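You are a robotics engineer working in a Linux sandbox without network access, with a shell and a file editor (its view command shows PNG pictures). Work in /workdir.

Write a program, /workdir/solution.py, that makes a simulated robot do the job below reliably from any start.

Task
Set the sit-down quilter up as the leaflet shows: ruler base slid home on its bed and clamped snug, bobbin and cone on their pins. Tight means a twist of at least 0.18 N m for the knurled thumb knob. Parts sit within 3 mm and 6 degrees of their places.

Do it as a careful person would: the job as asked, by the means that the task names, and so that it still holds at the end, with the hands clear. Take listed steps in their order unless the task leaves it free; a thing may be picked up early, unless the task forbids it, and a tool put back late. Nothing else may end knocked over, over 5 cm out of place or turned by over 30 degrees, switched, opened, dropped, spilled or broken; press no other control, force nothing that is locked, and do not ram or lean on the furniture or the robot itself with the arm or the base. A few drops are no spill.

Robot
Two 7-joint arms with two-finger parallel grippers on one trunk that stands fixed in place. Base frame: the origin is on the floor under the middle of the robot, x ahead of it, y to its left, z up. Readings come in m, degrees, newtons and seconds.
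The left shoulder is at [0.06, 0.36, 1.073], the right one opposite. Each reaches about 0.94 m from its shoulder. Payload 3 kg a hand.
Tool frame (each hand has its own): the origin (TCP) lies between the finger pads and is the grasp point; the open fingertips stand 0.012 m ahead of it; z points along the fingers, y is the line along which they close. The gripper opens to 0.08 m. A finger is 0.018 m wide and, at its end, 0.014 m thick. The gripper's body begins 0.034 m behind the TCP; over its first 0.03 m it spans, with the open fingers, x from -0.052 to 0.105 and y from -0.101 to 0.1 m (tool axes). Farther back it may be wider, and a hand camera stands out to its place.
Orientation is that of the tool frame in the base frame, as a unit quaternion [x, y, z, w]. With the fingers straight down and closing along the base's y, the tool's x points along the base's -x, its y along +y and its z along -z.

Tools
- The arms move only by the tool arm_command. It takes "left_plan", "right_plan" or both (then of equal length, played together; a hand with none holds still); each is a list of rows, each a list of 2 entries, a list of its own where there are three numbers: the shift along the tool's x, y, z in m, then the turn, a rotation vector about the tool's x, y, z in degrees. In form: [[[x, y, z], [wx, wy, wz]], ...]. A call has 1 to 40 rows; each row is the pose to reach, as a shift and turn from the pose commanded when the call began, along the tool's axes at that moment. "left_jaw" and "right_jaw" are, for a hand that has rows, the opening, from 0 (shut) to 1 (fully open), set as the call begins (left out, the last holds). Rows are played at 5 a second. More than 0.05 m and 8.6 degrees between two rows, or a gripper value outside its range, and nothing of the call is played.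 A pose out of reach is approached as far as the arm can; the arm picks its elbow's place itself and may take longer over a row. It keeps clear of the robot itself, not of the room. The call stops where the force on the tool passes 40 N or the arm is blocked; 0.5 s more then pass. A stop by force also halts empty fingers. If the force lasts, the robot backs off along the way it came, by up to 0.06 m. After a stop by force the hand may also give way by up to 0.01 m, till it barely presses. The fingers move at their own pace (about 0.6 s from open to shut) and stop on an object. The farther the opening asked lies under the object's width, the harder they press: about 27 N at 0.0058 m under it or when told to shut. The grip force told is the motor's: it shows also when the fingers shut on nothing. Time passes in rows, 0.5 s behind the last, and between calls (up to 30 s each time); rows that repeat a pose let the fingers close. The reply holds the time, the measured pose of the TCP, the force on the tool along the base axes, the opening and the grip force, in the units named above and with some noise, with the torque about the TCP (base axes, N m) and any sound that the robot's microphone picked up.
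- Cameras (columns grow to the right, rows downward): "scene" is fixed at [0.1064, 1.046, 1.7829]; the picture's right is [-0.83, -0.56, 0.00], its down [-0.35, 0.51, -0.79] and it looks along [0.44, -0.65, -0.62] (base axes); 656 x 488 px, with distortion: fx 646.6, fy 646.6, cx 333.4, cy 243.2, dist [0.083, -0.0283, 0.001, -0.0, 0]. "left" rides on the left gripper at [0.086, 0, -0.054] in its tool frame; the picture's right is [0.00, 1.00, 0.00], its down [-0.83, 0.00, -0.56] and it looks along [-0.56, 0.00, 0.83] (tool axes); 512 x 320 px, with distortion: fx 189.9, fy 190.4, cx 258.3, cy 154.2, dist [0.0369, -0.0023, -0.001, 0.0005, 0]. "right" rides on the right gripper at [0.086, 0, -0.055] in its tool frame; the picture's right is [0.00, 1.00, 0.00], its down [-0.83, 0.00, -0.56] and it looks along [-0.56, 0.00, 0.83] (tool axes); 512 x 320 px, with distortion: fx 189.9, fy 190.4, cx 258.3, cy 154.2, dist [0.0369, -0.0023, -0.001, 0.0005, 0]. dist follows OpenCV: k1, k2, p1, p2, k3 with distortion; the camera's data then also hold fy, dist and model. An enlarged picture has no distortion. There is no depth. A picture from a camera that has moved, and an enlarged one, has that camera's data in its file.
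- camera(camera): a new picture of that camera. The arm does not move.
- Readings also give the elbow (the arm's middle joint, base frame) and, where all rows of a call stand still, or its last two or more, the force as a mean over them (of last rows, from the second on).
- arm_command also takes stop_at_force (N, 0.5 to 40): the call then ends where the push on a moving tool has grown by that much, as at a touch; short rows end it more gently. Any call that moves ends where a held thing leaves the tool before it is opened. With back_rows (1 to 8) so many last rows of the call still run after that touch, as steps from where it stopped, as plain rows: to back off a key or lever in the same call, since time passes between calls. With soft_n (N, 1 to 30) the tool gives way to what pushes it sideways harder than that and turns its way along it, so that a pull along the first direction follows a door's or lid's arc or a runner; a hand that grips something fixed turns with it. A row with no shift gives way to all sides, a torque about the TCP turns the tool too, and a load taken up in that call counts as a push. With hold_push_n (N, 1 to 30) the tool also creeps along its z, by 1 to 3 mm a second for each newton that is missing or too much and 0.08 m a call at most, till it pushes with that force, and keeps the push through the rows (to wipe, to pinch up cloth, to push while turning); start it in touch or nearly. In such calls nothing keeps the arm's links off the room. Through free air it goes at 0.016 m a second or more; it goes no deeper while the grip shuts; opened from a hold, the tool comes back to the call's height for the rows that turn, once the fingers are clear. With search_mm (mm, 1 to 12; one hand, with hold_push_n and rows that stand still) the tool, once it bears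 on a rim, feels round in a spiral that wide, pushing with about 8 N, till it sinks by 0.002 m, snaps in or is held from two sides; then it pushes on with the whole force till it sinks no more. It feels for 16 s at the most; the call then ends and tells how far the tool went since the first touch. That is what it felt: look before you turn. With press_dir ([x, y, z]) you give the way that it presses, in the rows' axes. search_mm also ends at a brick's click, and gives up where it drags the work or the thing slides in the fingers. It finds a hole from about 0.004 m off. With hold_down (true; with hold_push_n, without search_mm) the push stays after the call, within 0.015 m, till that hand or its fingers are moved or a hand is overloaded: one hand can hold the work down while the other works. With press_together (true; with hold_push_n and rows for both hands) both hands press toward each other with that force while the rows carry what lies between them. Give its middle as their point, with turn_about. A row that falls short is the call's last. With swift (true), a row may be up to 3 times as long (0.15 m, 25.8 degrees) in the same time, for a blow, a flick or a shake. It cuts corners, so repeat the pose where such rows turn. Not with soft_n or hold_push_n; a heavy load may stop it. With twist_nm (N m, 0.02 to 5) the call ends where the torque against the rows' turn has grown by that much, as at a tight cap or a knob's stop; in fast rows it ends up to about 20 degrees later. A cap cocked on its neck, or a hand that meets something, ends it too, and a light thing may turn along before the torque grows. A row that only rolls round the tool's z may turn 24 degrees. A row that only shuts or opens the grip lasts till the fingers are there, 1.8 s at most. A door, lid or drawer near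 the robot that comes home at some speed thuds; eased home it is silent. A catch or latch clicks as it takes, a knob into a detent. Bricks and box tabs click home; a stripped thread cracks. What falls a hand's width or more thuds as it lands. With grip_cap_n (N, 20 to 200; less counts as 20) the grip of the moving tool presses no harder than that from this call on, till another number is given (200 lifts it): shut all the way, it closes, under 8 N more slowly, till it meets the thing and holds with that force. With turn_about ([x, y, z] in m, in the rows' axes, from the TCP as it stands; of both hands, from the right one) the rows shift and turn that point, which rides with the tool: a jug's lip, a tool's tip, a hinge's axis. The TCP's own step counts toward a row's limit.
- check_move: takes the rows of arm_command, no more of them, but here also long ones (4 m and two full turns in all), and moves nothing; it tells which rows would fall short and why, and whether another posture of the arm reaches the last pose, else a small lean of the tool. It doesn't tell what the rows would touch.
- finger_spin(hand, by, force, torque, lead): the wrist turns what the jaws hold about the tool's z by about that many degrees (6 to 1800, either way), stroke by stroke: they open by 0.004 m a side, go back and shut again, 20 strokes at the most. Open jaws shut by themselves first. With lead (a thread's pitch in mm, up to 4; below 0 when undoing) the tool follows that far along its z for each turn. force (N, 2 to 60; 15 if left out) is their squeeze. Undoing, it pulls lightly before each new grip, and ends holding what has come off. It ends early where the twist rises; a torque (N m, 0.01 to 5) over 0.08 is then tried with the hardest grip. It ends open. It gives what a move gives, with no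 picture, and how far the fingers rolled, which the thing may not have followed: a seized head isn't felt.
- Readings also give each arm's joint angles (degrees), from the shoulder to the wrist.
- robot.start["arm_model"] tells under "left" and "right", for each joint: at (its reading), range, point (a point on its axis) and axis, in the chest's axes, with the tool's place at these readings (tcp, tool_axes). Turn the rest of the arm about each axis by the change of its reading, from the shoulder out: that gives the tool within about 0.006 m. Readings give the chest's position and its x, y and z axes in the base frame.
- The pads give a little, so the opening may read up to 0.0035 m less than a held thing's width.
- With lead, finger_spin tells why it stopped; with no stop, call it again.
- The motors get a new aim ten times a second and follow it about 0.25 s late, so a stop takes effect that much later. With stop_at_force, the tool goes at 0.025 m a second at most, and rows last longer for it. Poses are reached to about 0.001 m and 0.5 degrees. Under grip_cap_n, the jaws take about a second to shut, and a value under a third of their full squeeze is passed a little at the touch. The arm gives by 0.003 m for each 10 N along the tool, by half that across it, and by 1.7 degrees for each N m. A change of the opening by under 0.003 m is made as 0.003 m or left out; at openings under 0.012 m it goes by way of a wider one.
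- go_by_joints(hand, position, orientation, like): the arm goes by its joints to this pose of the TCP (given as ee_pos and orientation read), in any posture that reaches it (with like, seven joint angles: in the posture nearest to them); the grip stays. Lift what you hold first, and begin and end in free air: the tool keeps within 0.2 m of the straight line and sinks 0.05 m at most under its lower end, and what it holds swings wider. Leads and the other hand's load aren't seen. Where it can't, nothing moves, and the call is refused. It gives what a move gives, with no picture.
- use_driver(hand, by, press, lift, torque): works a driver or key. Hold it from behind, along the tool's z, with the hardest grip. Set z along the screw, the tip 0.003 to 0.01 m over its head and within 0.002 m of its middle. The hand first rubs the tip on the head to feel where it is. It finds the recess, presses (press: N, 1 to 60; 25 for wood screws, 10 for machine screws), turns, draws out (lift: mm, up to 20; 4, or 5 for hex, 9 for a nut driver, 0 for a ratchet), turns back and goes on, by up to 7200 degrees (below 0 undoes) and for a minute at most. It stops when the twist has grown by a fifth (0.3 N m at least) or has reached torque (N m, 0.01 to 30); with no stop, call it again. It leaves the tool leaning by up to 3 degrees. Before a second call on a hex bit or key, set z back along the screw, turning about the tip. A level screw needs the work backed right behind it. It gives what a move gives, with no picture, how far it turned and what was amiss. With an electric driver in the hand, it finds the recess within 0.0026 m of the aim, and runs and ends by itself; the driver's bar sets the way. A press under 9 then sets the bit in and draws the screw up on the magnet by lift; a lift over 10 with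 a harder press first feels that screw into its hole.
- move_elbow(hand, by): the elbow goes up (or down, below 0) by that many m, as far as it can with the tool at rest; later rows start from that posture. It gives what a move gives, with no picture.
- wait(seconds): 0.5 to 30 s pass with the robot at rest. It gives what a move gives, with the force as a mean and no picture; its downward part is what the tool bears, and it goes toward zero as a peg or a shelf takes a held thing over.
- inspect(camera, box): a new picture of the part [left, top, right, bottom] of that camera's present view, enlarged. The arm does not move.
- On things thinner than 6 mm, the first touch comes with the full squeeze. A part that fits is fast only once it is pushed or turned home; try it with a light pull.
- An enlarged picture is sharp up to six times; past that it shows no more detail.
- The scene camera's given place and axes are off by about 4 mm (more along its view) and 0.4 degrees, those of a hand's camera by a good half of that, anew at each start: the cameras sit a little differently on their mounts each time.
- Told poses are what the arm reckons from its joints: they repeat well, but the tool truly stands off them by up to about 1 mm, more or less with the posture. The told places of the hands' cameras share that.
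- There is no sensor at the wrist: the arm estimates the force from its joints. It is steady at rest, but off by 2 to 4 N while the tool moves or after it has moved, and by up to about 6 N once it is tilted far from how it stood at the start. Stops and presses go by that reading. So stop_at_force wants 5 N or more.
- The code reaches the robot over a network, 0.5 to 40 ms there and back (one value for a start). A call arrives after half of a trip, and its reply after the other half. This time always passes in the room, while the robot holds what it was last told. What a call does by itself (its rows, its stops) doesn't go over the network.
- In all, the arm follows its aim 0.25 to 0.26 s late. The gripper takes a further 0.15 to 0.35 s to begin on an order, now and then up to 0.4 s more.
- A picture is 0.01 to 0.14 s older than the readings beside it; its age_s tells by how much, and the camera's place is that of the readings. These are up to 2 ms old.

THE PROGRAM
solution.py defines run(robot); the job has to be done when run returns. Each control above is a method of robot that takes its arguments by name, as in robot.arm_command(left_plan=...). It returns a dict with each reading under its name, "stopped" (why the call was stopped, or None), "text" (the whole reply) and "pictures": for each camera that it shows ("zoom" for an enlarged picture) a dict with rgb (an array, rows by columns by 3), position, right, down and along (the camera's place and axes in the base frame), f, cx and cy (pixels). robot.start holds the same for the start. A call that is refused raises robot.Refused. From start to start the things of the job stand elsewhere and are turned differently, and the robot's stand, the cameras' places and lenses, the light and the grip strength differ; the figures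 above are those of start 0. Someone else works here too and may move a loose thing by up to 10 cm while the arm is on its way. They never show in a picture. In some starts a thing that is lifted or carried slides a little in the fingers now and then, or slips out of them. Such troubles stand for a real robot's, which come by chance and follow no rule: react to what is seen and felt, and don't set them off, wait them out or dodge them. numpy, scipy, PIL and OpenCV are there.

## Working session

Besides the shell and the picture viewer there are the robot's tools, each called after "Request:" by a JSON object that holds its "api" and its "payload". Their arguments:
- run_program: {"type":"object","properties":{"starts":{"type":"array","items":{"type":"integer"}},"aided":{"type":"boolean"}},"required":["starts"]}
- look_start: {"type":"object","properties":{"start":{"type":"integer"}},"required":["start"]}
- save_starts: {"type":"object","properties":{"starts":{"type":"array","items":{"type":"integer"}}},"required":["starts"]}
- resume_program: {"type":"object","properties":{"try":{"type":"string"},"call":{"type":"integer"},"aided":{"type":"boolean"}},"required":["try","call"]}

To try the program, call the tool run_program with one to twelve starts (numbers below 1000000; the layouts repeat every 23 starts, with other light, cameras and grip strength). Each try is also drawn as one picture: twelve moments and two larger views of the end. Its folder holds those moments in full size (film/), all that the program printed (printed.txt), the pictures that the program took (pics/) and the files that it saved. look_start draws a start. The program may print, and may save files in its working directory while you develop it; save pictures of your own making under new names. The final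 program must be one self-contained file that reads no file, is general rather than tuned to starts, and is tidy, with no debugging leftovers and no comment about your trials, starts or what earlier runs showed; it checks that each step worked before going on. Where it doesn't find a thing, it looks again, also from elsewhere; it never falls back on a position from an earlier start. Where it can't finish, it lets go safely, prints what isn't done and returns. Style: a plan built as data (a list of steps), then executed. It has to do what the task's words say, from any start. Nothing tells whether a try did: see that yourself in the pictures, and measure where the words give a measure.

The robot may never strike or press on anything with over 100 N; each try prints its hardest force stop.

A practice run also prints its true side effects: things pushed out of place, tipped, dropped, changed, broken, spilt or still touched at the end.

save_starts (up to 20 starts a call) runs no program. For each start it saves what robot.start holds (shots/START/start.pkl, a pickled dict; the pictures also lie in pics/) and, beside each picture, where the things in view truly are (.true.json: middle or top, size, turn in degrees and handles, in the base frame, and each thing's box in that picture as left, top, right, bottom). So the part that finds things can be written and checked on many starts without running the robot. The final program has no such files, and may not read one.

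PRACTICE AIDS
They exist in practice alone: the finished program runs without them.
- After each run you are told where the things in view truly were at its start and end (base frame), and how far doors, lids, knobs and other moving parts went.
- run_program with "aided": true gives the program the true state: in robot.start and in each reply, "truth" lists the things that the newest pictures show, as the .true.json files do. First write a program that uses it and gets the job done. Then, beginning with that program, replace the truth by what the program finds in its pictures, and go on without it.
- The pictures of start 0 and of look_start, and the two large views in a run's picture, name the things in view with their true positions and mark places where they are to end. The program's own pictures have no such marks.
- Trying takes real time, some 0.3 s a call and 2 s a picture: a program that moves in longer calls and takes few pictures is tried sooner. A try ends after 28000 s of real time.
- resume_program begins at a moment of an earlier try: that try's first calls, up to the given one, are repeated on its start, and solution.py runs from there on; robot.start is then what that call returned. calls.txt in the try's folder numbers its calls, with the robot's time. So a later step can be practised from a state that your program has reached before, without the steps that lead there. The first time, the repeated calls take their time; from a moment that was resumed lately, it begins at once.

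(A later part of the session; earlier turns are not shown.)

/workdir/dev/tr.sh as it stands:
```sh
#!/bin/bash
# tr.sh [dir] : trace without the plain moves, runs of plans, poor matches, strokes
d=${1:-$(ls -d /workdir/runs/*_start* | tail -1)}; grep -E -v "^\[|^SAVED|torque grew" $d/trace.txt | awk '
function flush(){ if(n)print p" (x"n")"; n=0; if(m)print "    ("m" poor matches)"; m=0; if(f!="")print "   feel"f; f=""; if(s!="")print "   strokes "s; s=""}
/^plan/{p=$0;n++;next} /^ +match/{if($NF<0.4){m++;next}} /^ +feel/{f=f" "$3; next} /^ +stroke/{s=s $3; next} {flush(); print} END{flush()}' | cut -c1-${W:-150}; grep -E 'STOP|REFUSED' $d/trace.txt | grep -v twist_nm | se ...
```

```bash
cd /workdir/dev && cat h_handle.py k_job.py
```

```text
# ---------------------------------------------------------------- taking and setting down

class Grip:
    """Where the tool stands in a part's frame, how wide the part is there and how little the grip is liked."""

    def __init__(self, pose, width, cost=0.0):
        self.pose, self.width, self.cost = pose, width, cost
        self.opening = max(width + 0.011, 0.03)


def from_above(width, tips, tilt, at=(0, 0), yaw=0, cost=0.0):
    """A grip whose fingertips go down to the given height; a positive tilt raises the camera."""
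    tool = turn(Z, yaw) @ DOWN @ turn(Y, tilt)
    anchor = apply(tool, (-0.006 * np.sin(np.radians(2 * tilt)), 0, 0.012))
    lowest = apply(tool, [(x, 0, 0.012) for x in (-0.009, 0.009)])[:, 2].min()
    return Grip(moved(tool, (at[0] - anchor[0], at[1] - anchor[1], tips - lowest)), width, cost + abs(tilt) / 200)


def across(width, height, tilt, short=0.003, cost=0.0):
    """A grip on a turned part at a height of its axis, with the TCP short of the axis."""
    return Grip(shift(z=height) @ DOWN @ turn(Y, tilt) @ shift(z=-short), width, cost)


class Goal:
    """A pose for a part.

    lead is the way back from it to where its approach begins, near names the things that it is fitted to,
    and twist is how far it must be possible to turn it there about its axis.
    """

    def __init__(self, pose, lead=0.015 * Z, near=(), twist=0, cost=0.0):
        self.pose, self.lead, self.near, self.twist, self.cost = pose, lead, near, twist, cost

    def path(self, pose, grip):
        at = pose @ grip.pose
        twisted = [pose @ turn(Z, k * self.twist) @ grip.pose for k in (-1, 1, 0) if self.twist]
        return [moved(at, self.lead), at, *twisted, at @ shift(z=-0.04)]


TILTS = (0, 15, -15, 30, -28, 45, -45, 60)
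CARRY_GRIPS = {
    BOBBIN: [from_above(0.025, 0.0012, tilt) for tilt in TILTS + (66,)],
    WASHER: [from_above(0.0218, 0.0008, tilt) for tilt in TILTS + (66,)],
    KNOB: [from_above(0.015, KNOB_HEAD + 0.008, tilt) for tilt in TILTS] + [
        across(0.015, 0.037, 70, 0.002), across(0.028, 0.01, 90), across(0.028, 0.01, -90)],
    CONE: [from_above(0.0216, 0.0885, tilt) for tilt in TILTS] + [
        across(0.041, 0.06, tilt, cost=0.5) for tilt in (65, 90, -65, -90)],
    JAW: [from_above(0.052, 0.0012 - JAW_THICK, tilt, (0, y), yaw, abs(y) * 5)
          for tilt in TILTS[:6] for yaw in (90, -90) for y in (0, -0.02, 0.02)]}
CARRY_GRIPS[JAW] += [Grip(side @ from_above(0.052, 0.001 - JAW_THICK, tilt, (0, 0.018), 90).pose, 0.052, 0.3)
                     for side in (np.eye(4), JAW_FLIP) for tilt in (45, 52)]
FINGERS_DOWN = [from_above(0, 0, tilt).pose for tilt in (0, 25, -28, 40, 48, 54, 58)]
# For each opening of the hand: the rolls and tilts at which one finger presses on a part.
PRESS_ANGLES = {0.04: ((-8, 8, -12, 12), (25, -28, 40, 48, 54, 58)), WIDE_OPEN: ((-18, 18), (58, 62, 64, 66))}
Move = collections.namedtuple("Move", "cost hand grip postures pick put")


def spins(part, pose):
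    """The poses in which a part looks the same."""
    if not part.turned:
        return [pose]
    return [pose @ twin @ turn(Z, yaw) for twin in UPRIGHT + part.twins for yaw in range(0, 360, 15)]


class Handler(Bench):
    """Picks parts up, keeps track of how they sit in the fingers, and sets them down."""

    def roomy(self, paths, cost, *surroundings):
        """Those of the paths that leave the hand room, as (cost, path)."""
        rooms = self.room.hand_room([path[1] for path in paths], *surroundings)
        kept = np.flatnonzero(rooms > 0.003)
        if len(kept):
            rooms[kept] = self.room.hand_room([along(paths[i]) for i in kept], *surroundings).min(1)
        return [(cost + max(1 - room / 0.014, 0) + self.is_barred(path[1]), path)
                for path, room in zip(paths, rooms) if room > 0.003]

    def is_barred(self, tool):
        """Whether a hand has been of no avail at nearly this pose."""
        return any(np.less(apart(tool, other), (0.006, 10)).all() for other in self.barred)

    def pick_paths(self, part, grip):
        """Ways in, along the fingers or from straight above, each with the lift that follows."""
        found, floor = [], underside(part, self.poses[part])
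        for upright in (0, 1):
            paths = []
            for pose in spins(part, self.poses[part]):
                at = pose @ grip.pose
                back = Z if upright else -at[:3, 2]
                paths.append([moved(at, 0.07 * back), at, moved(at, 0.016 * Z)])
            found += self.roomy(paths, 0.15 * upright, grip.opening, (part.name,), floor, ("risers",))
        return found

    def put_paths(self, part, grip, goals):
        found = []
        for goal in goals:
            paths = [goal.path(pose, grip) for pose in spins(part, goal.pose)]
            floor = underside(part, goal.pose) if goal.lead[2] > 0.01 else TABLE
            found += self.roomy(paths, goal.cost, grip.width + 0.012, (part.name,), floor, goal.near)
        return found

    def rating(self, hand, path):
        """How well a hand can follow a path; kept in mind until something is moved."""
        key = hand, np.array([self.poses[BASE], *path]).tobytes()
        if key not in self.ratings:
            self.ratings[key] = hand.posture_for(path)[0]
        return self.ratings[key]

    def plan(self, part, grips, goals, hands=None):
        """The cheapest move that brings a part to one of the goals, or None."""
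        queue, tolls, moves, tries = [], {}, [], 0
        for grip in grips:
            picks = self.pick_paths(part, grip)
            puts = self.put_paths(part, grip, goals) if picks else []
            for hand in (hands or self.hands) if puts else ():
                costs, turns = [], []
                for paths in (picks, puts):
                    costs.append(vec(*(cost + abs(path[1][1, 3] - hand.kin.shoulder[1, 3]) / 4 for cost, path in paths)))
                    turns.append(np.array([path[1][:3, :3].ravel() for _, path in paths]))
                turning = np.arccos(np.clip((turns[0] @ turns[1].T - 1) / 2, -1, 1))
                totals = (grip.cost + np.add.outer(*costs) + turning / 5).ravel().tolist()
                for cost, ((_, pick), (_, put)) in zip(totals, itertools.product(picks, puts)):
                    queue.append((cost, len(queue), 0, hand, grip, pick, put))
        heapq.heapify(queue)
        while queue and tries < (6 if moves else 16):
            cost, number, checked, hand, grip, pick, put = heapq.heappop(queue)
            if moves and cost + 0.7 * apart(pick[1], put[1])[0] + 0.15 > moves[0].cost:
                break
            if checked < 2:
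                path = (pick, put)[checked]
                if (hand, id(path)) not in tolls:
                    tolls[hand, id(path)] = 1 - self.rating(hand, path)
                if tolls[hand, id(path)] < 0.8:
                    heapq.heappush(queue, (cost + tolls[hand, id(path)], number, checked + 1, hand, grip, pick, put))
                continue
            tries += 1
            load = apply(inv(grip.pose), part.corners)
            for toll, way in self.room.ways(pick[-1], put[0], grip.width, load, (part.name,)):
                postures = hand.postures_along(way[1:], put, pick)
                if postures is not None:
                    moves = sorted(moves + [Move(cost + toll, hand, grip, postures, pick, put)], key=lambda m: m.cost)
                    break
        if moves: print("plan", part.name, moves[0].hand.side, round(moves[0].cost, 2), tries, np.round([moves[0].pick[1][:3, 2], moves[0].put[1][:3, 2]], 2).tolist())  # dev
        return moves[0] if moves else None

    def close_in(self, hand, part, grip, lead):
        """Approaches a part while watching it; tells whether it still lies where it was seen."""
        views = []
        for share_of_way in (1, 0.45):
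            pose = self.poses[part]
            if views:
                hand.go(moved(pose @ grip.pose, share_of_way * lead), step=0.02)
            views.append(hand.look(part.centre(pose), 1.3 * part.radius + 0.012))
            pose, share = fit(part.features, pose, views, level(0.006, 0.001, 4), 0.006, self.hiders(part.name))
            certainty = evidence(part.features, pose, views[-1:], 0.0015, self.hiders(part.name))
            print("  close", part.name, round(share, 2), round(certainty, 2), pose[:3, 3] - self.poses[part][:3, 3])  # dev
            if share < (0.35 if part in self.doubted and certainty > 0.35 else 0.52):
                self.doubted.add(part)
                return False
            upright = part.turned and abs(pose[2, 2]) > 0.9
            self.note(part, frame(self.poses[part][:3, :3], pose[:3, 3]) if upright else pose)
        return True

    def look_again(self, hand, part):
        self.forget(part)
        if not self.search(part, [hand.look(part.centre(self.poses[part]), part.radius + 0.11)], hand):
            self.find(part)

    def bring(self, part, move):
        """Picks a part up and carries it to where its approach begins; if it is gone, finds it again and says no."""
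        _, hand, grip, postures, pick, put = move
        self.note(part, pick[1] @ inv(grip.pose))
        self.stand_by(hand.other)
        hand.travel(pick, grip.opening, postures[0])
        if self.close_in(hand, part, grip, pick[0][:3, 3] - pick[1][:3, 3]) and self.grasp(hand, part, grip):
            hand.go(moved(hand.aim, pick[2][:3, 3] - pick[1][:3, 3]), step=0.008)
            self.check_hold(hand)
            hand.carry(put)
            self.check_hold(hand)
            return True
        hand.go(pick[0], opening=grip.opening)
        self.look_again(hand, part)
        return False

    def relocate(self, part, grips, goals, hands=None):
        """Sets a part down at one of the goals; tells whether a hand could."""
        for _ in range(4):
            move = self.plan(part, grips, goals, hands)
            if not move:
                return False
            if self.bring(part, move):
                pose = move.put[1] @ inv(move.grip.pose)
                self.put_down(move.hand, pose)
                if part is BASE:
                    move.hand.go(moved(move.hand.aim, 0.11 * Z))
                if part is BASE or not self.seen_at(move.hand, part, pose):
                    self.look_again(move.hand, part)
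                return True
        raise Trouble(f"the {part.name} could not be gripped")

    def within_grasp(self, part, count=1):
        """Whether the part can easily be picked up where it lies, in so many ways."""
        ways = (path for grip in CARRY_GRIPS[part] for cost, path in self.pick_paths(part, grip)
                if any(self.rating(hand, path) > 0.25 + cost / 4 for hand in self.hands))
        return len(list(itertools.islice(ways, count))) == count

    def presses(self, part, opening):
        """Tool poses that press one finger's corner on the middle of a flat, round part, which then follows it."""
        pose, (rolls, tilts) = self.poses[part], PRESS_ANGLES[opening]
        if part not in (BOBBIN, WASHER) or abs(pose[2, 2]) < 0.99:
            return []
        middle = shift(*part.centre(pose)[:2], part.blocks[0].at(pose).top - 0.003)
        tools = [turn(X, roll) @ shift(y=(opening / 2 + 0.011) * np.sign(roll)) @ from_above(0, 0, tilt).pose
                 for roll in rolls for tilt in tilts]
        return [middle @ turn(Z, yaw) @ tool for tool in tools for yaw in range(0, 360, 3)]

    def pushes(self, part, heading):
        """Tool poses with the shut fingers just behind a part that is to be pushed along a heading."""
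        pose, way = self.poses[part], turn(Z, heading)[:3, 0]
        blocks, bottom = [block.at(pose) for block in part.blocks], underside(part, pose)
        top = min(max(block.top for block in blocks), bottom + 0.03)
        tools = np.array([shift(*part.centre(pose)[:2], height) @ turn(Z, heading + side + askew) @ tool
                          for askew in (0, -7, 7, -14, 14) for side in (0, 90, 180, 270) for tool in FINGERS_DOWN
                          for height in {bottom + 0.0015, max(top - 0.0035, bottom + 0.0015), (bottom + top) / 2}])
        fingers, backs = np.array([ball for ball in hand_balls(0) if ball[2] > -0.03]), np.arange(0, 0.08, 0.002)
        balls = placed(tools, fingers) - backs[:, None, None, None] * way
        gaps = (np.min([block.distance(balls) for block in blocks], 0) - fingers[:, 3]).min(-1).T
        return [moved(tool, -(backs[gap < 0.003].max() + 0.002) * way) for tool, gap in zip(tools, gaps) if gap.min() < 0]

    def reachable(self, part, choices):
        """The roomiest of some tool poses, listed by the opening, that a hand can take, as (hand, opening, tool pose)."""
        floor, ranked = underside(part, self.poses[part]), []
        for opening, tools in choices.items():
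            rooms = self.room.hand_room(tools, opening, (part.name,), floor) if tools else []
            ranked += [(self.is_barred(tool) - min(room, 0.014), opening, tool)
                       for room, tool in zip(rooms, tools) if room > 0.002]
        takes = ((hand, opening, tool) for _, opening, tool in sorted(ranked, key=by_score) for hand in self.hands
                 if len(hand.kin.solutions(tool, 15.0)) and hand.posture_for([tool])[0] > 0.2)
        return list(itertools.islice(takes, 12))

    def shoves(self, part):
        """Ways along the table that nothing bars, short ones first, as (heading, shift, the pose that it leads to)."""
        pose, flat = self.poses[part], levelled(part, self.poses[part])
        for length, heading in itertools.product((0.04, 0.08, 0.12, 0.16, 0.2), range(0, 360, 15)):
            way = length * turn(Z, heading)[:3, 0]
            track = part.centre(pose) + np.linspace(0, 1, 20)[:, None, None] * way
            room = self.room.clearance(track, part.radius, (part.name, "table"), track[0, 0, 2])
            end = moved(flat, way + (TABLE - underside(part, flat)) * Z)
            rolls = part.turned and abs(pose[2, 2]) < 0.4 and abs(pose[:3, 2] @ way) < 0.7 * length
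            if (room.min() >= min(room[0] - 0.001, 0.004) and track[-1, 0, 0] > self.room.table_front + 0.05 and not rolls
                    and self.room.clearance(apply(end, part.corners), 0, (part.name, "table")) > 0.005):
                yield heading, way, end

    def shove_options(self, part):
        """Means to shove a part, the surest first, as (hands with tool poses, shift, the pose that it leads to)."""
        shoves = list(self.shoves(part))
        presses = self.reachable(part, {opening: self.presses(part, opening) for opening in PRESS_ANGLES})
        pushes = functools.cache(lambda heading: self.reachable(part, {0: self.pushes(part, heading)}))
        yield from ((presses, way, end) for _, way, end in shoves)
        yield from ((pushes(heading), way, end) for heading, way, end in shoves)

    def shove_paths(self, part, takes, way, least):
        """Paths along a way that leave the hand the least room or more, as (rating, hand, opening, path)."""
< truncated lines 265-309 >
...):
        goal = self.poses[part] @ grip.pose
        if hand.slide(goal, step=0.008, stop_at_force=12):
            self.barred.append(goal)
            return False
        hand.settle(goal)
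        hand.fingers(0)
        if not -0.004 < hand.gap - grip.width < 0.0015:
            hand.fingers(grip.opening)
            return False
        seat = inv(hand.pose) @ self.poses[part]
        hand.part, hand.width, hand.trail = part, hand.gap, []
        hand.seat = moved(seat, Y * (inv(grip.pose)[1, 3] - seat[1, 3]))
        self.forget(part)
        return True

    def check_hold(self, hand):
        """Looks at how the part sits between the fingers and takes note of any slip."""
        part, pose = hand.part, hand.load
        if not hand.holding:
            raise Trouble(f"the {part.name} has left the fingers")
        if part is BASE:
            return
        view = hand.look(part.centre(pose), 1.3 * part.radius + 0.008)
        features, tool = part.features + part.marks, hand.pose
        kept, share = fit(features, pose, [view], vec(0.0002, 0.0002, 0.0002, 0.2, 0.2, 0.2), 0.001, about=tool)
        slid, slid_share = fit(features, pose, [view], vec(0.002, 0.0003, 0.002, 0.5, 4, 0.5), 0.005, about=tool)
        print("  hold", part.name, *[f"{s:.2f} {np.round((apply(inv(tool), part.centre(p)) - part.centre(hand.seat)) * 1000, 1)} {np.round(rotation_to(hand.seat, inv(tool) @ p) @ hand.seat[:3, :3].T, 1)}" for s, p in ((share, kept), (slid_share, slid))])  # dev
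        hand.seat = inv(tool) @ (slid if slid_share > share + 0.15 else kept)

    def sight(self, hand, features, pose, points, *skip):
        """The pose of something as the hand, in its present posture, sees it from both sides and past what it holds."""
        start, views, points = hand.aim, [], apply(pose, points)
        hiders = self.hiders(*skip)
        for side in (-1, 1):
            for aside, back in ((0.05, 0.015), (0.035, 0.03), (0.03, 0.06), (0.03, 0.09), (0.015, 0.01), (0.02, 0.12), (0, 0)):
                station = start @ shift(0, side * aside, -back)
                load = [block.at(station @ hand.seat) for block in hand.part.blocks] if hand.part else []
                eye = apply(station, hand.mount[:3, 3])
                if not any(block.hides(eye, points).any() for block in load + hiders) and hand.just_ahead([station], 0.15, 0.015):
                    hand.go(station, step=0.02)
                    views.append(hand.look(points.mean(0), 0.022 + norm(points[0] - points[-1]) / 2))
                    views[-1].hiders += load
                    hand.go(start, step=0.02)
                    break
        seen, share = pinpoint(features, pose, views, hiders)
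        print("  sight", len(views), round(share, 2), np.round((apply(seen @ inv(pose), points[0]) - points[0]) * 1000, 1), np.round(rotation_to(pose, seen), 2))  # dev
        return seen if share > 0.45 else pose

    def release(self, hand, pose):
        """Lets go of the held part at a pose and draws the hand back."""
        hand.fingers(hand.width + 0.012)
        self.note(hand.part, pose)
        hand.part = None
        hand.slide(hand.aim @ shift(z=-0.04), step=0.012)

    def put_down(self, hand, pose):
        """Lowers the held part on to its support and lets it go."""
        goal = pose @ inv(hand.seat)
        if not hand.slide(moved(goal, 0.007 * Z), step=0.006, stop_at_force=18):
            hand.slide(moved(goal, -0.001 * Z), step=0.0012, stop_at_force=15 if hand.part is BASE else 8)
        self.release(hand, pose)

    def seen_at(self, hand, part, pose):
        """Whether a part is seen at a pose, from where the hand stands or from the front."""
        point, hiders = part.centre(pose), self.hiders(part.name)
        eyes = [point + self.machine[:3, :3] @ (-0.13, y, z) for z in (0.1, 0.16) for y in (0, 0.06, -0.06)]
        for again in (False, True):
            if not again or self.face(hand, point, eyes):
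                view = hand.look(point, 1.3 * part.radius + 0.012)
                seen, share = fit(part.features, pose, [view], level(0.002, 0.001, 4, 4), 0.005, hiders)
                certainty = evidence(part.features, seen, [view], 0.0015, hiders)
                print("  confirm", part.name, round(share, 2), round(certainty, 2), np.round((part.centre(seen) - point) * 1000, 1), np.round(rotation_to(pose, seen), 1))  # dev
                if min(share, certainty) > 0.3 and norm(part.centre(seen) - point) < 0.006:
                    return True
        return False

    def confirm(self, hand, part, pose):
        if not self.seen_at(hand, part, pose):
            self.forget(part)
            raise Trouble(f"the {part.name} is not seen in its place")

    def recover(self):
        """Empties the hands after a mishap: what they still hold goes back the way it came."""
        for hand in self.hands:
            if hand.holding:
                while hand.trail:
                    *rest, joints = hand.trail
                    hand.hop_along([joints])
                    hand.trail = rest
                self.put_down(hand, self.poses[hand.part])
            lost, hand.part = hand.part, None
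            if lost:
                self.poses[lost] = shift(*lost.centre(hand.load)[:2], TABLE) @ lost.stances[0][0]
                hand.fingers(hand.width + 0.012)
            back = hand.aim @ shift(z=-0.04)
            here, there = self.room.hand_room([hand.aim, back], hand.gap)
            if there > min(here, 0.01) and (lost or here < 0.01):
                hand.slide(back, step=0.01, stop_at_force=15)


# ---------------------------------------------------------------- the job

# For each pin: the seat under it, its length and its outlines.
PIN_OF = {BOBBIN: (BOBBIN_SEAT, BOBBIN_PIN_LENGTH, BOBBIN_PIN), CONE: (CONE_SEAT, CONE_PIN_LENGTH, CONE_PIN)}
# Where parts may wait (the machine's frame), and how they are set down there.
BESIDE_MACHINE = grid((-0.2, -0.02, 0.02), (-0.55, -0.45, 0.02), (0, 0, 1))
BEFORE_MACHINE = grid((-0.22, -0.12, 0.02), (-0.2, 0.02, 0.02), (0, 0, 1))
BEYOND_BED = grid((-0.17, -0.11, 0.03), (0.16, 0.33, 0.04), (0, 0, 1))
PARKED = {CONE: UPRIGHT, BOBBIN: UPRIGHT, WASHER: UPRIGHT,
          KNOB: [turn(Z, yaw) @ KNOB_LYING for yaw in (0, -35, 35, -70, 70)],
          JAW: [on_plane(0, 0, JAW_THICK, yaw) for yaw in (-90, -130, -50, 90)]}
STOOD_UP = [turn(Z, yaw) @ JAW_STANDING for yaw in (0, -30, 180, -150, -60, -120)]
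WORK_SPACE = Block((-0.4, -0.3, 0.04), (0.15, 0.45, 0.3))


class Job(ClampFitter):
    """The steps of the leaflet, and the moving of parts that stand in their way."""

    def use(self, part):
        """The grips and the goal with which a part is fitted."""
        if part in FITTINGS:
            return FITTINGS[part].grips, [self.stud_goal(part)]
        seat, length, _ = PIN_OF[part]
        return CARRY_GRIPS[part], [Goal(self.machine @ shift(*seat), (length + 0.015) * Z, ("pins",))]

    def fitting_cost(self, part, pose):
        """What it takes to fit a part from a pose once the base is on; infinite if it would be in the way there."""
        if self.poses[BASE][2, 2] < 0 and WORK_SPACE.distance(apply(self.on_machine(pose), part.corners)).min() < 0:
            return np.inf
        poses, things = dict(self.poses), dict(self.room.things)
        self.note(BASE, self.on_bed(HOME))
        self.note(part, pose)
        move = self.plan(part, *self.use(part))
        self.poses, self.room.things = poses, things
        return move.cost if move else np.inf

    def free_spots(self, part):
        """The part's own spot and others on the table, well apart from each other, the clearest and nearest first."""
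        pose = self.poses[part]
        points = apply(self.machine, np.vstack([BESIDE_MACHINE, BEFORE_MACHINE, BEYOND_BED]))
        if self.poses[BASE][2, 2] < 0:
            points = points[:-len(BEYOND_BED)]
        room = self.room.clearance(points[:, None] + 0.01 * Z, part.radius, (part.name, "table"))
        costs = 8 * np.maximum(0.06 - room, 0) + 0.5 * norm(points - pose[:3, 3], axis=1)
        stays = norm(lean_of(part, pose)) < 1 and part.centre(pose)[0] > self.room.table_front + 0.05
        spots = [vec(*part.centre(pose)[:2], underside(part, pose))] if stays and len(PARKED[part]) > 1 else []
        for index in np.argsort(costs):
            if room[index] > 0.015 and all(norm(points[index] - spot) > 0.05 for spot in spots):
                spots.append(points[index])
        return spots[:10]

    def parking_goals(self, part):
        """Poses at the spot from where a part, first moved there, is fitted most easily."""
        face_down = part is JAW and self.poses[JAW][2, 2] < -0.5
        choices = []
        for spot in self.free_spots(part):
            poses = [frame(self.machine[:3, :3], spot) @ rest for rest in (STOOD_UP if face_down else PARKED[part])]
            goals = [Goal(pose, cost=self.fitting_cost(part, pose)) for pose in poses
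                     if self.room.clearance(apply(pose, part.corners), 0, (part.name,), spot[2] + 0.001) > 0.004]
            goals = [goal for goal in goals if goal.cost < np.inf]
            move = self.plan(part, CARRY_GRIPS[part], goals) if goals else None
            if move:
                choices.append((move.cost, goals))
                print("park", part.name, np.round(apply(inv(self.machine), spot), 2), round(move.cost, 2))  # dev
            if len(choices) == 3 or move and move.cost < 2:
                break
        return min(choices, key=by_score, default=(0, []))[1]

    def make_handy(self, part):
        """Moves a part, if need be, to a spot from where it can be fitted; tells whether it lies at one."""
        self.locate(part)
        for _ in range(9):
            if self.fitting_cost(part, self.poses[part]) < np.inf:
                return True
            parked = self.within_grasp(part) and self.relocate(part, CARRY_GRIPS[part], self.parking_goals(part))
            if not parked and not self.shove(part):
                break
        self.find(part)
        return False

    def clear_the_way(self):
        """Moves the tall parts out of the work space, and others from where the base would shut them in."""
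        awkward = [part for part in (CONE, KNOB, BOBBIN, JAW, WASHER) if not self.make_handy(part)]
        for part in awkward:
            if not self.make_handy(part) and part in (CONE, KNOB):
                raise Trouble(f"the {part.name} cannot be moved out of the way")

    def mount(self, part):
        """Looks at the stud or pin with the empty hand, then brings the part and puts it on."""
        if self.fell_into_place(part):
            return
        self.locate(part)
        for _ in range(4):
            move = self.plan(part, *self.use(part)) or self.make_handy(part) and self.plan(part, *self.use(part))
            if not move:
                raise Trouble(f"no hand can bring the {part.name} to its place")
            hand, pose = move.hand, move.put[1] @ inv(move.grip.pose)
            self.stand_by(hand.other)
            hand.travel(move.put, move.grip.opening, move.postures[-1])
            holder = self.sight_rods(hand) if part in FITTINGS else self.sight_pin(hand, part)
            if self.bring(part, move):
                return (self.push_on if part in FITTINGS else self.lower_on)(hand, pose, holder)
        raise Trouble(f"the {part.name} could not be gripped")

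    def fell_into_place(self, part):
        """Whether a part that went missing over its pin sits on it."""
        if part not in PIN_OF or part.name in self.room.things:
            return False
        place = self.machine @ shift(*PIN_OF[part][0])
        hand = min(self.hands, key=lambda hand: norm(hand.pose[:3, 3] - place[:3, 3]))
        if norm((self.poses[part] - place)[:2, 3]) > 0.03 or not self.seen_at(hand, part, place):
            return False
        self.note(part, place)
        return True

    def sight_pin(self, hand, part):
        seat, length, outlines = PIN_OF[part]
        return self.sight(hand, outlines, self.machine, [seat, seat + length * Z], "pins")

    def lower_on(self, hand, pose, machine):
        """Lowers the held part over its pin; where it lands on the pin's tip, feels for the bore."""
        part, start = hand.part, hand.aim
        seat, length, _ = PIN_OF[part]
        for _ in range(3):
            place = frame(pose[:3, :3], apply(machine, seat))
            goal = place @ inv(hand.seat)
            hand.go(moved(goal, (length + 0.004) * Z), step=0.008)
            hand.settle(hand.aim)
            hand.slide(moved(goal, -0.0006 * Z), step=0.002, stop_at_force=8)
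            if hand.holding and hand.pose[2, 3] > goal[2, 3] + 0.004:
                hand.send([hand.aim] * 10, hold_push_n=8, search_mm=5, press_dir=(-hand.aim[2, :3]).tolist())
            print("   lowered", (hand.load[:3, 3] - place[:3, 3]) * 1000)  # dev
            if not hand.holding or hand.pose[2, 3] < goal[2, 3] + 0.004:
                self.release(hand, pose)
                return self.confirm(hand, part, place)
            hand.go(moved(hand.aim, (start[2, 3] - hand.aim[2, 3]) * Z), start, step=0.008)
            machine = self.sight_pin(hand, part)
            self.check_hold(hand)
        raise Trouble(f"the {part.name} does not go on to its pin")

    def stand_clear(self):
        for hand in self.hands:
            self.stand_by(hand)


PLAN = [
    ("find the machine and its parts", Job.take_stock),
    ("clear the way", Job.clear_the_way),
    ("put the ruler base on the bed", Job.put_base_on),
    ("slide the ruler base home", Job.push_home),
    ("put the clamp jaw on its rods", Job.mount, JAW),
    ("put the washer on the stud", Job.mount, WASHER),
    ("put the knob on the stud", Job.mount, KNOB),
    ("tighten the knob", Job.tighten),
    ("set the clamp jaw straight", Job.square_jaw),
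    ("see that the ruler base is still home", Job.keep_home),
    ("put the bobbin on its pin", Job.mount, BOBBIN),
    ("put the cone on its pin", Job.mount, CONE),
    ("take the hands clear", Job.stand_clear),
]
TRIES = 6


def attempt(job, action, *arguments):
    """Carries out an action; gives what went wrong, or None."""
    try:
        action(job, *arguments)
    except Trouble as trouble:
        print("TROUBLE", trouble)  # dev
        return trouble
    return None


def run(robot):
    job, trouble = Job(robot), None
    for number, (name, *step) in enumerate(PLAN):
        print("STEP", name); save(job, f"step{number}")  # dev
        for _ in range(TRIES):
            trouble = trouble and attempt(job, Job.recover) or attempt(job, *step)
            if not trouble:
                break
        else:
            attempt(job, Job.recover)
            attempt(job, Job.stand_clear)
            print(f"Stopped: {trouble}. Not done: {'; '.join(name for name, *_ in PLAN[number:])}.")
            return
    print("The quilter is set up.")
```

```bash
cd /workdir/dev && W=150 ./tr.sh ../runs/062_start40 | head -70; cat pic.py
```

```text
STEP find the machine and its parts
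  leaflet 0.64 [0.1216 0.2157] -1
    match parts board [0.598 0.042 0.767] 0.74 0.99
    match parts board [0.598 0.042 0.767] 0.74 0.73
    match clamp jaw [0.606 0.038 0.751] 0.74 0.68
    match clamp jaw [0.606 0.038 0.751] 0.748 0.98
    match clamp jaw [0.606 0.038 0.751] 0.756 1.0
    (1 poor matches)
    match clamp jaw [0.606 0.038 0.751] 0.748 0.77
    match clamp jaw [0.606 0.038 0.751] 0.756 0.74
    (1 poor matches)
    match ruler base [0.695 0.31  0.752] 0.74 0.85
    match ruler base [0.695 0.31  0.752] 0.74 0.69
    match cone [ 0.81  -0.474  0.794] 0.74 0.81
    (2 poor matches)
    match washer [ 0.61  -0.026  0.748] 0.74 0.66
    match washer [ 0.61  -0.026  0.748] 0.748 0.7
    match washer [ 0.61  -0.026  0.748] 0.756 0.77
    match washer [ 0.61  -0.026  0.748] 0.74 0.69
    match washer [ 0.61  -0.026  0.748] 0.748 0.73
    match washer [ 0.61  -0.026  0.748] 0.756 0.73
    match knob [ 0.613 -0.072  0.768] 0.74 0.82
    match knob [ 0.613 -0.072  0.768] 0.748 0.83
    match knob [ 0.613 -0.072  0.768] 0.74 0.59
    match knob [ 0.613 -0.072  0.768] 0.748 0.7
    match bobbin [ 0.69  -0.042  0.751] 0.74 0.89
    match bobbin [ 0.69  -0.042  0.751] 0.74 0.98
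STEP clear the way
plan knob right 2.1 1 [[0.24, 0.91, -0.34], [-0.12, -0.32, -0.94]] (x7)
park knob [-0.17 -0.08  0.01] 2.1
plan knob right 2.01 4 [[0.94, 0.0, -0.34], [-0.34, 0.0, -0.94]] (x6)
park knob [-0.16 -0.49  0.  ] 2.01
plan knob right 2.65 2 [[0.91, -0.24, -0.34], [-0.28, 0.2, -0.94]] (x5)
park knob [-0.1  -0.49  0.  ] 2.65
plan knob right 2.01 4 [[0.94, 0.0, -0.34], [-0.34, 0.0, -0.94]] (x1)
  close knob 0.84 0.89 [ 0.0004 -0.0003  0.0008]
  close knob 0.75 0.87 [0.     0.0001 0.0001]
  hold knob 0.33 [ 0. -0.  0.] [-0. -0. -0.] 0.71 [ 1.1 -0.3  1.8] [-0.   3.9 -0.1]
       ['stopped (right hand): the held thing left the tool; the commanded pose is now the measured one']
TROUBLE the right arm was stopped on its way (stopped (right hand): the held thing left the tool; the commanded pose is now the measured one)
plan cone right 0.74 6 [[0.13, 0.22, -0.97], [0.13, 0.22, -0.97]] (x1)
    (8 poor matches)
    match knob [ 0.818 -0.37   0.766] 0.74 0.47
    (25 poor matches)
  examined knob 0.38 [0.908 0.011 0.754] 0 -0.0003
    (18 poor matches)
  examined knob 0.24 [0.901 0.232 0.766] 41 0.0
    (16 poor matches)
    match knob [0.578 0.046 0.766] 0.748 0.4
    (1 poor matches)
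  examined knob 0.32 [0.573 0.045 0.762] 0 0.008
    (20 poor matches)
  examined knob 0.37 [ 0.827 -0.319  0.772] 0 0.0177
    (18 poor matches)
TROUBLE the knob is not to be seen
plan cone right 0.74 6 [[0.13, 0.22, -0.97], [0.13, 0.22, -0.97]] (x1)
    (68 poor matches)
  examined knob 0.28 [0.893 0.235 0.773] 17 0.0035
    (3 poor matches)
    match knob [ 0.83  -0.302  0.766] 0.758 0.4
    (12 poor matches)
  examined knob 0.29 [ 0.81  -0.088  0.772] 0 0.0177
    (14 poor matches)
TROUBLE the knob is not to be seen
plan cone right 0.74 6 [[0.13, 0.22, -0.97], [0.13, 0.22, -0.97]] (x1)
    (68 poor matches)
    match knob [0.578 0.046 0.766] 0.748 0.43
    (1 poor matches)
  examined knob 0.6 [0.575 0.042 0.754] 0 0.0
drag knob [('left', 0, 0.04)] [0.   0.16 0.  ] -0.001
import sys,glob,devlib as D,cv2
d=glob.glob('/workdir/runs/'+sys.argv[1]+'*')[0]; L=D.readlog(d); want=[]
for a in sys.argv[3:]:
    if '-' in a: i,j=map(int,a.split('-')); want+=[k for k in range(i,min(j+1,len(L))) if L[k][0]=='inspect']
    else: want.append(int(a))
z=[L[i][2]['pictures']['zoom']['rgb'] for i in want]; z=[p if p.shape[1]==512 else cv2.resize(p,(512,320),interpolation=cv2.INTER_AREA) for p in z]
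print(want); D.show(z,int(sys.argv[2]))
```

```bash
cd /workdir/dev && sed -n 262,312p h_handle.py; grep -nE "^\[(3[0-9]|4[0-9]|5[0-9]|6[0-9]|7[0-9])\]" ../runs/062_start40/trace.txt | cut -c1-150
```

```text
    def shove_paths(self, part, takes, way, least):
        """Paths along a way that leave the hand the least room or more, as (rating, hand, opening, path)."""
        floor = underside(part, self.poses[part])
        for hand, opening, at in takes:
            for back in (-at[:3, 2], Z, unit(unit(way) + 0.3 * Z)):
                path = [moved(at, 0.06 * back + 0.008 * Z), moved(at, 0.008 * Z), at, moved(at, way),
                        moved(at, way + 0.005 * Z) @ shift(z=-0.04)]
                room = self.room.hand_room(along(along(path)), opening, (part.name,), floor).min()
                if room > least and self.room.hand_room(along(along(path[:2])), opening, (), floor).min() > least - 0.002:
                    rating = hand.posture_for(path)[0]
                    if rating > 0.15:
                        yield min(room / 0.012, rating), hand, opening, path

    def best_shove(self, part, least):
        """A hand, its opening and a path to draw or push a part along to where it is easily picked up, or None."""
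        pose = self.poses[part]
        for takes, way, end in self.shove_options(part):
            options = list(itertools.islice(self.shove_paths(part, takes, way, least), 8))
            self.note(part, end)
            helps = options and self.within_grasp(part, 6)
            self.note(part, pose)
            if helps:
                print("drag", part.name, [(o[1].side, o[2], round(float(o[0]), 2)) for o in [max(options, key=by_score)]], np.round(way, 2), least)  # dev
                return max(options, key=by_score)[1:]
        return None

    def shove(self, part):
        """Draws or pushes a part to where it is easily picked up; tells whether a hand could try."""
        found, planned = self.best_shove(part, 0.002) or self.best_shove(part, -0.001), self.poses[part]
        if not found:
            return False
        hand, opening, path = found
        self.stand_by(hand.other)
        hand.travel(path, opening)
        if self.close_in(hand, part, Grip(inv(planned) @ path[2], 0), path[0][:3, 3] - path[2][:3, 3]):
            start, near, at, end, away = (self.poses[part] @ inv(planned) @ pose for pose in path)
            self.barred.append(at)
            if hand.slide(near, step=0.006, stop_at_force=16) or hand.slide(at, step=0.002, stop_at_force=26):
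                hand.go(near, start, step=0.012)
            else:
                hand.slide(end, step=0.005, stop_at_force=15)
                self.poses[part] = hand.aim @ inv(at) @ self.poses[part]
                hand.go(hand.aim @ inv(end) @ away, step=0.012)
        self.look_again(hand, part)
        return True

    def grasp(self, hand, part, grip):
        goal = self.poses[part] @ grip.pose
        if hand.slide(goal, step=0.008, stop_at_force=12):
            self.barred.append(goal)
73:[30] go_ r0 t56 [0.601,-0.1189,0.8245] F[1.8,-3.9,-2.8] M[0.15,-0.07,0.31] g0.0146/38.4 q[-25,43,51,131,-145,57,-43]  
74:[31] go_ r0 t57 [0.5944,-0.1655,0.8245] F[2.1,1.5,-0.3] M[-0.16,0.18,-0.15] g0.0146/38.1 q[-38,43,56,133,-140,47,-53]  
75:[32] go_ r0 t58 [0.5879,-0.2119,0.825] F[1.7,-0.6,-1.4] M[-0.23,0.11,-0.11] g0.0146/38.2 q[-49,44,60,134,-130,39,-67]  
76:[33] go_ r0 t60 [0.5883,-0.2583,0.8248] F[2.4,1.0,-1.3] M[-0.1,0.31,-0.07] g0.0146/38.3 q[-58,47,62,134,-114,35,-89]  
77:[34] go_ r0 t61 [0.588,-0.3057,0.8255] F[0.7,0.7,0.8] M[-0.12,0.28,-0.05] g0.0146/37.8 q[-64,47,63,133,-95,34,-109]  
78:[35] go_ r0 t62 [0.5879,-0.3531,0.8252] F[3.2,-0.4,-0.6] M[0.05,0.31,-0.07] g0.0146/38.3 q[-71,52,67,131,-80,44,-128]  
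79:[36] go_ r0 t63 [0.5883,-0.3989,0.8259] F[0.3,1.1,-0.8] M[-0.11,0.01,0.01] g0.0146/38.5 q[-73,55,69,126,-69,55,-141]  
80:[37] go_ r0 t64 [0.6093,-0.4353,0.8252] F[1.5,0.3,-1.3] M[-0.07,0.21,0.29] g0.0/26.8 q[-69,58,67,115,-61,66,-150]  STOP stopped (right hand): the h
83:[38] arm r6 t66 [0.6092,-0.4353,0.8253] F[2.03,0.2,-0.56] M[0.02,0.26,0.26] g0.0269/0.1 q[-69,58,67,115,-61,66,-150] {'right_jaw': 0.332} 
84:[39] arm r7 t69 [0.6146,-0.4353,0.8645] F[2.19,-0.52,-0.52] M[0.05,0.21,0.05] g0.0269/0.1 q[-70,55,70,114,-57,68,-152] {'stop_at_force': 15} 
86:[40] go_ r0 t72 [0.6047,-0.4435,0.9114] F[2.6,0.1,-0.5] M[-0.03,0.28,-0.15] g0.0269/0.0 q[-71,43,70,115,-45,69,-114]  
87:[41] go_ r0 t73 [0.596,-0.4415,0.9599] F[1.3,-0.1,0.2] M[-0.01,0.15,0.15] g0.0269/0.1 q[-69,30,68,116,-31,69,-76]  
88:[42] go_ r0 t75 [0.589,-0.43,1.0078] F[2.3,-0.6,-2.1] M[0.3,0.2,-0.02] g0.0269/0.2 q[-68,17,65,116,-17,69,-40]  
89:[43] go_ r0 t76 [0.584,-0.4096,1.0524] F[0.7,-1.8,0.1] M[0.09,0.16,-0.18] g0.0269/0.1 q[-65,5,61,117,-5,70,-2]  
90:[44] go_ r0 t77 [0.5839,-0.4102,1.0325] F[2.1,-0.9,0.7] M[0.0,0.38,-0.01] g0.0269/0.2 q[-64,7,60,118,-7,67,0]  
91:[45] arm r3 t79 [0.5839,-0.4103,1.0326] F[2.37,-1.05,0.36] M[0.02,0.38,-0.1] g0.0797/0.1 q[-64,7,60,118,-7,67,0] {'right_jaw': 1.0} 
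110:[54] go_ r0 t85 [0.7218,-0.4157,1.0983] F[0.8,-1.3,-0.1] M[-0.05,0.17,0.02] g0.0797/0.1 q[-47,28,54,88,-26,75,-40]  
111:[55] go_ r0 t87 [0.8241,-0.4554,1.0619] F[1.3,0.7,-1.1] M[0.04,0.19,0.04] g0.0797/0.0 q[-30,50,46,58,-44,81,-80]  
112:[56] arm r3 t88 [0.8235,-0.4547,1.0623] F[1.42,0.8,-0.84] M[-0.04,0.2,0.06] g0.0797/0.1 q[-30,50,46,58,-44,81,-80] {'right_jaw': 1.0} 
129:[65] go_ r0 t94 [0.6611,-0.4755,1.1393] F[1.9,0.7,0.9] M[-0.08,0.13,-0.03] g0.0797/0.1 q[-37,11,32,96,-16,76,-56]  
130:[66] go_ r0 t96 [0.4498,-0.5193,1.1402] F[3.1,-1.3,-0.8] M[0.16,0.26,0.06] g0.0797/0.0 q[-46,-26,21,134,10,72,-31]  
131:[67] arm r3 t97 [0.4503,-0.5192,1.1402] F[2.82,-1.06,-0.57] M[0.1,0.28,0.02] g0.0797/0.1 q[-46,-26,21,133,10,72,-31] {'right_jaw': 1.0} 
132:[68] go_ l0 t99 [0.6777,0.406,1.1196] F[-1.0,1.2,-0.6] M[-0.13,-0.23,-0.05] g0.0799/0.1 q[3,6,-9,106,4,60,8]  
133:[69] go_ l0 t101 [0.8293,0.2133,1.0046] F[-0.6,0.4,-0.4] M[-0.11,-0.16,0.07] g0.0799/0.0 q[8,38,1,77,16,49,33]  
134:[70] go_ l0 t104 [0.8689,0.0496,0.843] F[-1.4,-0.3,-0.1] M[0.05,-0.11,0.04] g0.0799/0.0 q[14,70,9,49,30,39,56]  
135:[71] arm l3 t105 [0.8689,0.0496,0.8431] F[-1.2,-0.34,-0.08] M[0.05,-0.08,0.01] g0.0799/0.2 q[14,70,9,49,30,39,56] {'left_jaw': 1.0} 
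136:[73] go_ l0 t107 [0.8296,0.2127,1.0067] F[-0.3,0.2,-0.4] M[-0.06,-0.14,-0.07] g0.0799/0.0 q[8,38,1,77,16,49,33]  
137:[74] go_ l0 t109 [0.677,0.4066,1.1227] F[0.0,0.0,0.0] M[-0.05,-0.09,0.09] g0.0799/0.2 q[0,6,-5,106,4,60,9]  
138:[75] go_ l0 t110 [0.4498,0.5197,1.1399] F[0.3,-0.1,-0.8] M[-0.08,-0.1,0.09] g0.0799/0.0 q[-2,-26,-17,134,-8,71,-15]  
139:[76] arm l3 t112 [0.4502,0.5194,1.1397] F[0.34,-0.29,-0.43] M[-0.06,-0.1,0.09] g0.0799/0.1 q[-2,-26,-17,134,-8,71,-15] {'left_jaw': 1.0} 
141:[77] go_ r0 t114 [0.5835,-0.3911,1.0355] F[2.6,-0.9,-0.4] M[0.15,0.26,0.02] g0.0797/0.1 q[-23,-5,20,131,-4,47,1]  
142:[78] go_ r0 t115 [0.6034,-0.1434,0.9068] F[2.1,-0.9,0.2] M[0.03,0.42,0.05] g0.0797/0.2 q[2,16,19,129,-18,22,33]  
143:[79] arm r3 t117 [0.6041,-0.144,0.9072] F[2.2,-0.3,0.71] M[-0.01,0.22,0.07] g0.0797/0.0 q[2,16,19,129,-18,22,32] {'right_jaw': 1.0} 
```

View /workdir/runs/062_start40/film.png

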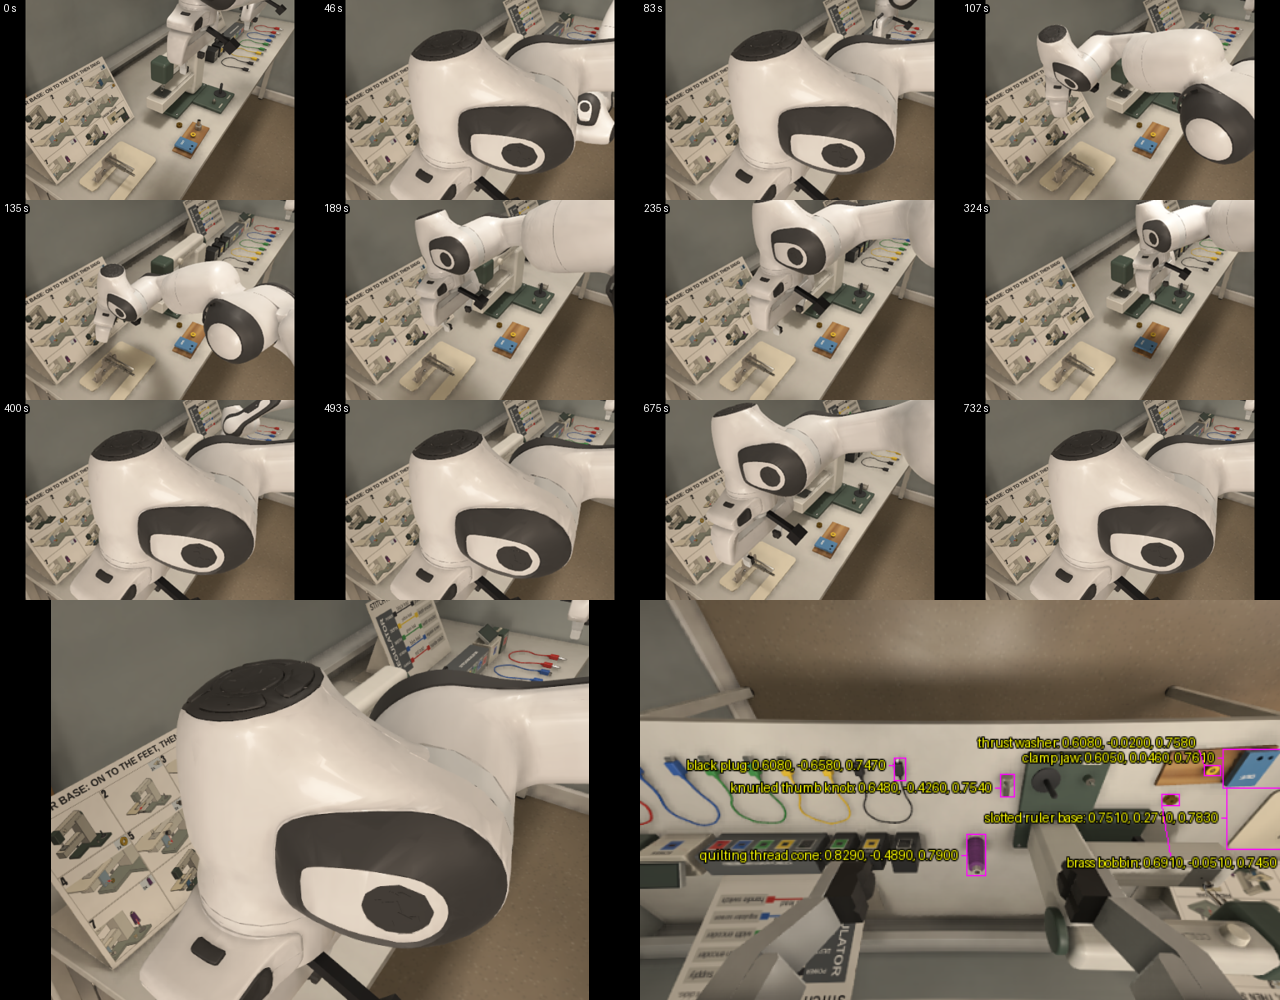

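```bash
cd /workdir/dev && python3 pic.py 062_start40 3 46-64; grep -n "match knob" ../runs/062_start40/trace.txt | sed -n 5,45p | cut -c1-100
```

```text
[46, 47, 48, 49, 50, 51, 52, 53, 57, 58, 59, 60, 61, 62, 63, 64]
92:    match knob [ 0.593 -0.435  0.76 ] 0.74 0.06
93:    match knob [ 0.593 -0.435  0.76 ] 0.74 0.09
94:    match knob [ 0.786 -0.102  0.766] 0.74 0.0
95:    match knob [ 0.786 -0.102  0.766] 0.758 0.0
96:    match knob [ 0.786 -0.102  0.766] 0.74 0.0
97:    match knob [ 0.786 -0.102  0.766] 0.758 0.06
98:    match knob [ 0.818 -0.37   0.766] 0.74 0.0
99:    match knob [ 0.818 -0.37   0.766] 0.758 0.03
100:    match knob [ 0.818 -0.37   0.766] 0.74 0.47
101:    match knob [ 0.818 -0.37   0.766] 0.758 0.15
102:    match knob [ 0.602 -0.038  0.766] 0.74 0.07
103:    match knob [ 0.602 -0.038  0.766] 0.748 0.07
104:    match knob [ 0.602 -0.038  0.766] 0.756 0.08
105:    match knob [ 0.602 -0.038  0.766] 0.74 0.16
106:    match knob [ 0.602 -0.038  0.766] 0.748 0.14
107:    match knob [ 0.602 -0.038  0.766] 0.756 0.19
108:    match knob [ 0.622 -0.122  0.766] 0.74 0.03
109:    match knob [ 0.622 -0.122  0.766] 0.74 0.16
113:    match knob [ 0.593 -0.435  0.76 ] 0.74 0.0
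114:    match knob [ 0.593 -0.435  0.76 ] 0.74 0.1
115:    match knob [0.906 0.054 0.766] 0.74 0.22
116:    match knob [0.906 0.054 0.766] 0.74 0.26
117:    match knob [ 0.826 -0.302  0.766] 0.74 0.06
118:    match knob [ 0.826 -0.302  0.766] 0.758 0.0
119:    match knob [ 0.826 -0.302  0.766] 0.74 0.0
120:    match knob [ 0.826 -0.302  0.766] 0.758 0.23
121:    match knob [ 0.894 -0.018  0.766] 0.74 0.06
122:    match knob [ 0.894 -0.018  0.766] 0.74 0.38
123:    match knob [ 0.826 -0.342  0.766] 0.74 0.14
124:    match knob [ 0.826 -0.342  0.766] 0.758 0.0
125:    match knob [ 0.826 -0.342  0.766] 0.74 0.0
126:    match knob [ 0.826 -0.342  0.766] 0.758 0.25
127:    match knob [ 0.534 -0.358  0.766] 0.74 0.02
128:    match knob [ 0.534 -0.358  0.766] 0.74 0.13
144:    match knob [0.598 0.014 0.766] 0.74 0.02
145:    match knob [0.598 0.014 0.766] 0.748 0.07
146:    match knob [0.598 0.014 0.766] 0.756 0.05
147:    match knob [0.598 0.014 0.766] 0.74 0.23
148:    match knob [0.598 0.014 0.766] 0.748 0.19
149:    match knob [0.598 0.014 0.766] 0.756 0.16
150:    match knob [0.883 0.21  0.766] 0.74 0.2
```

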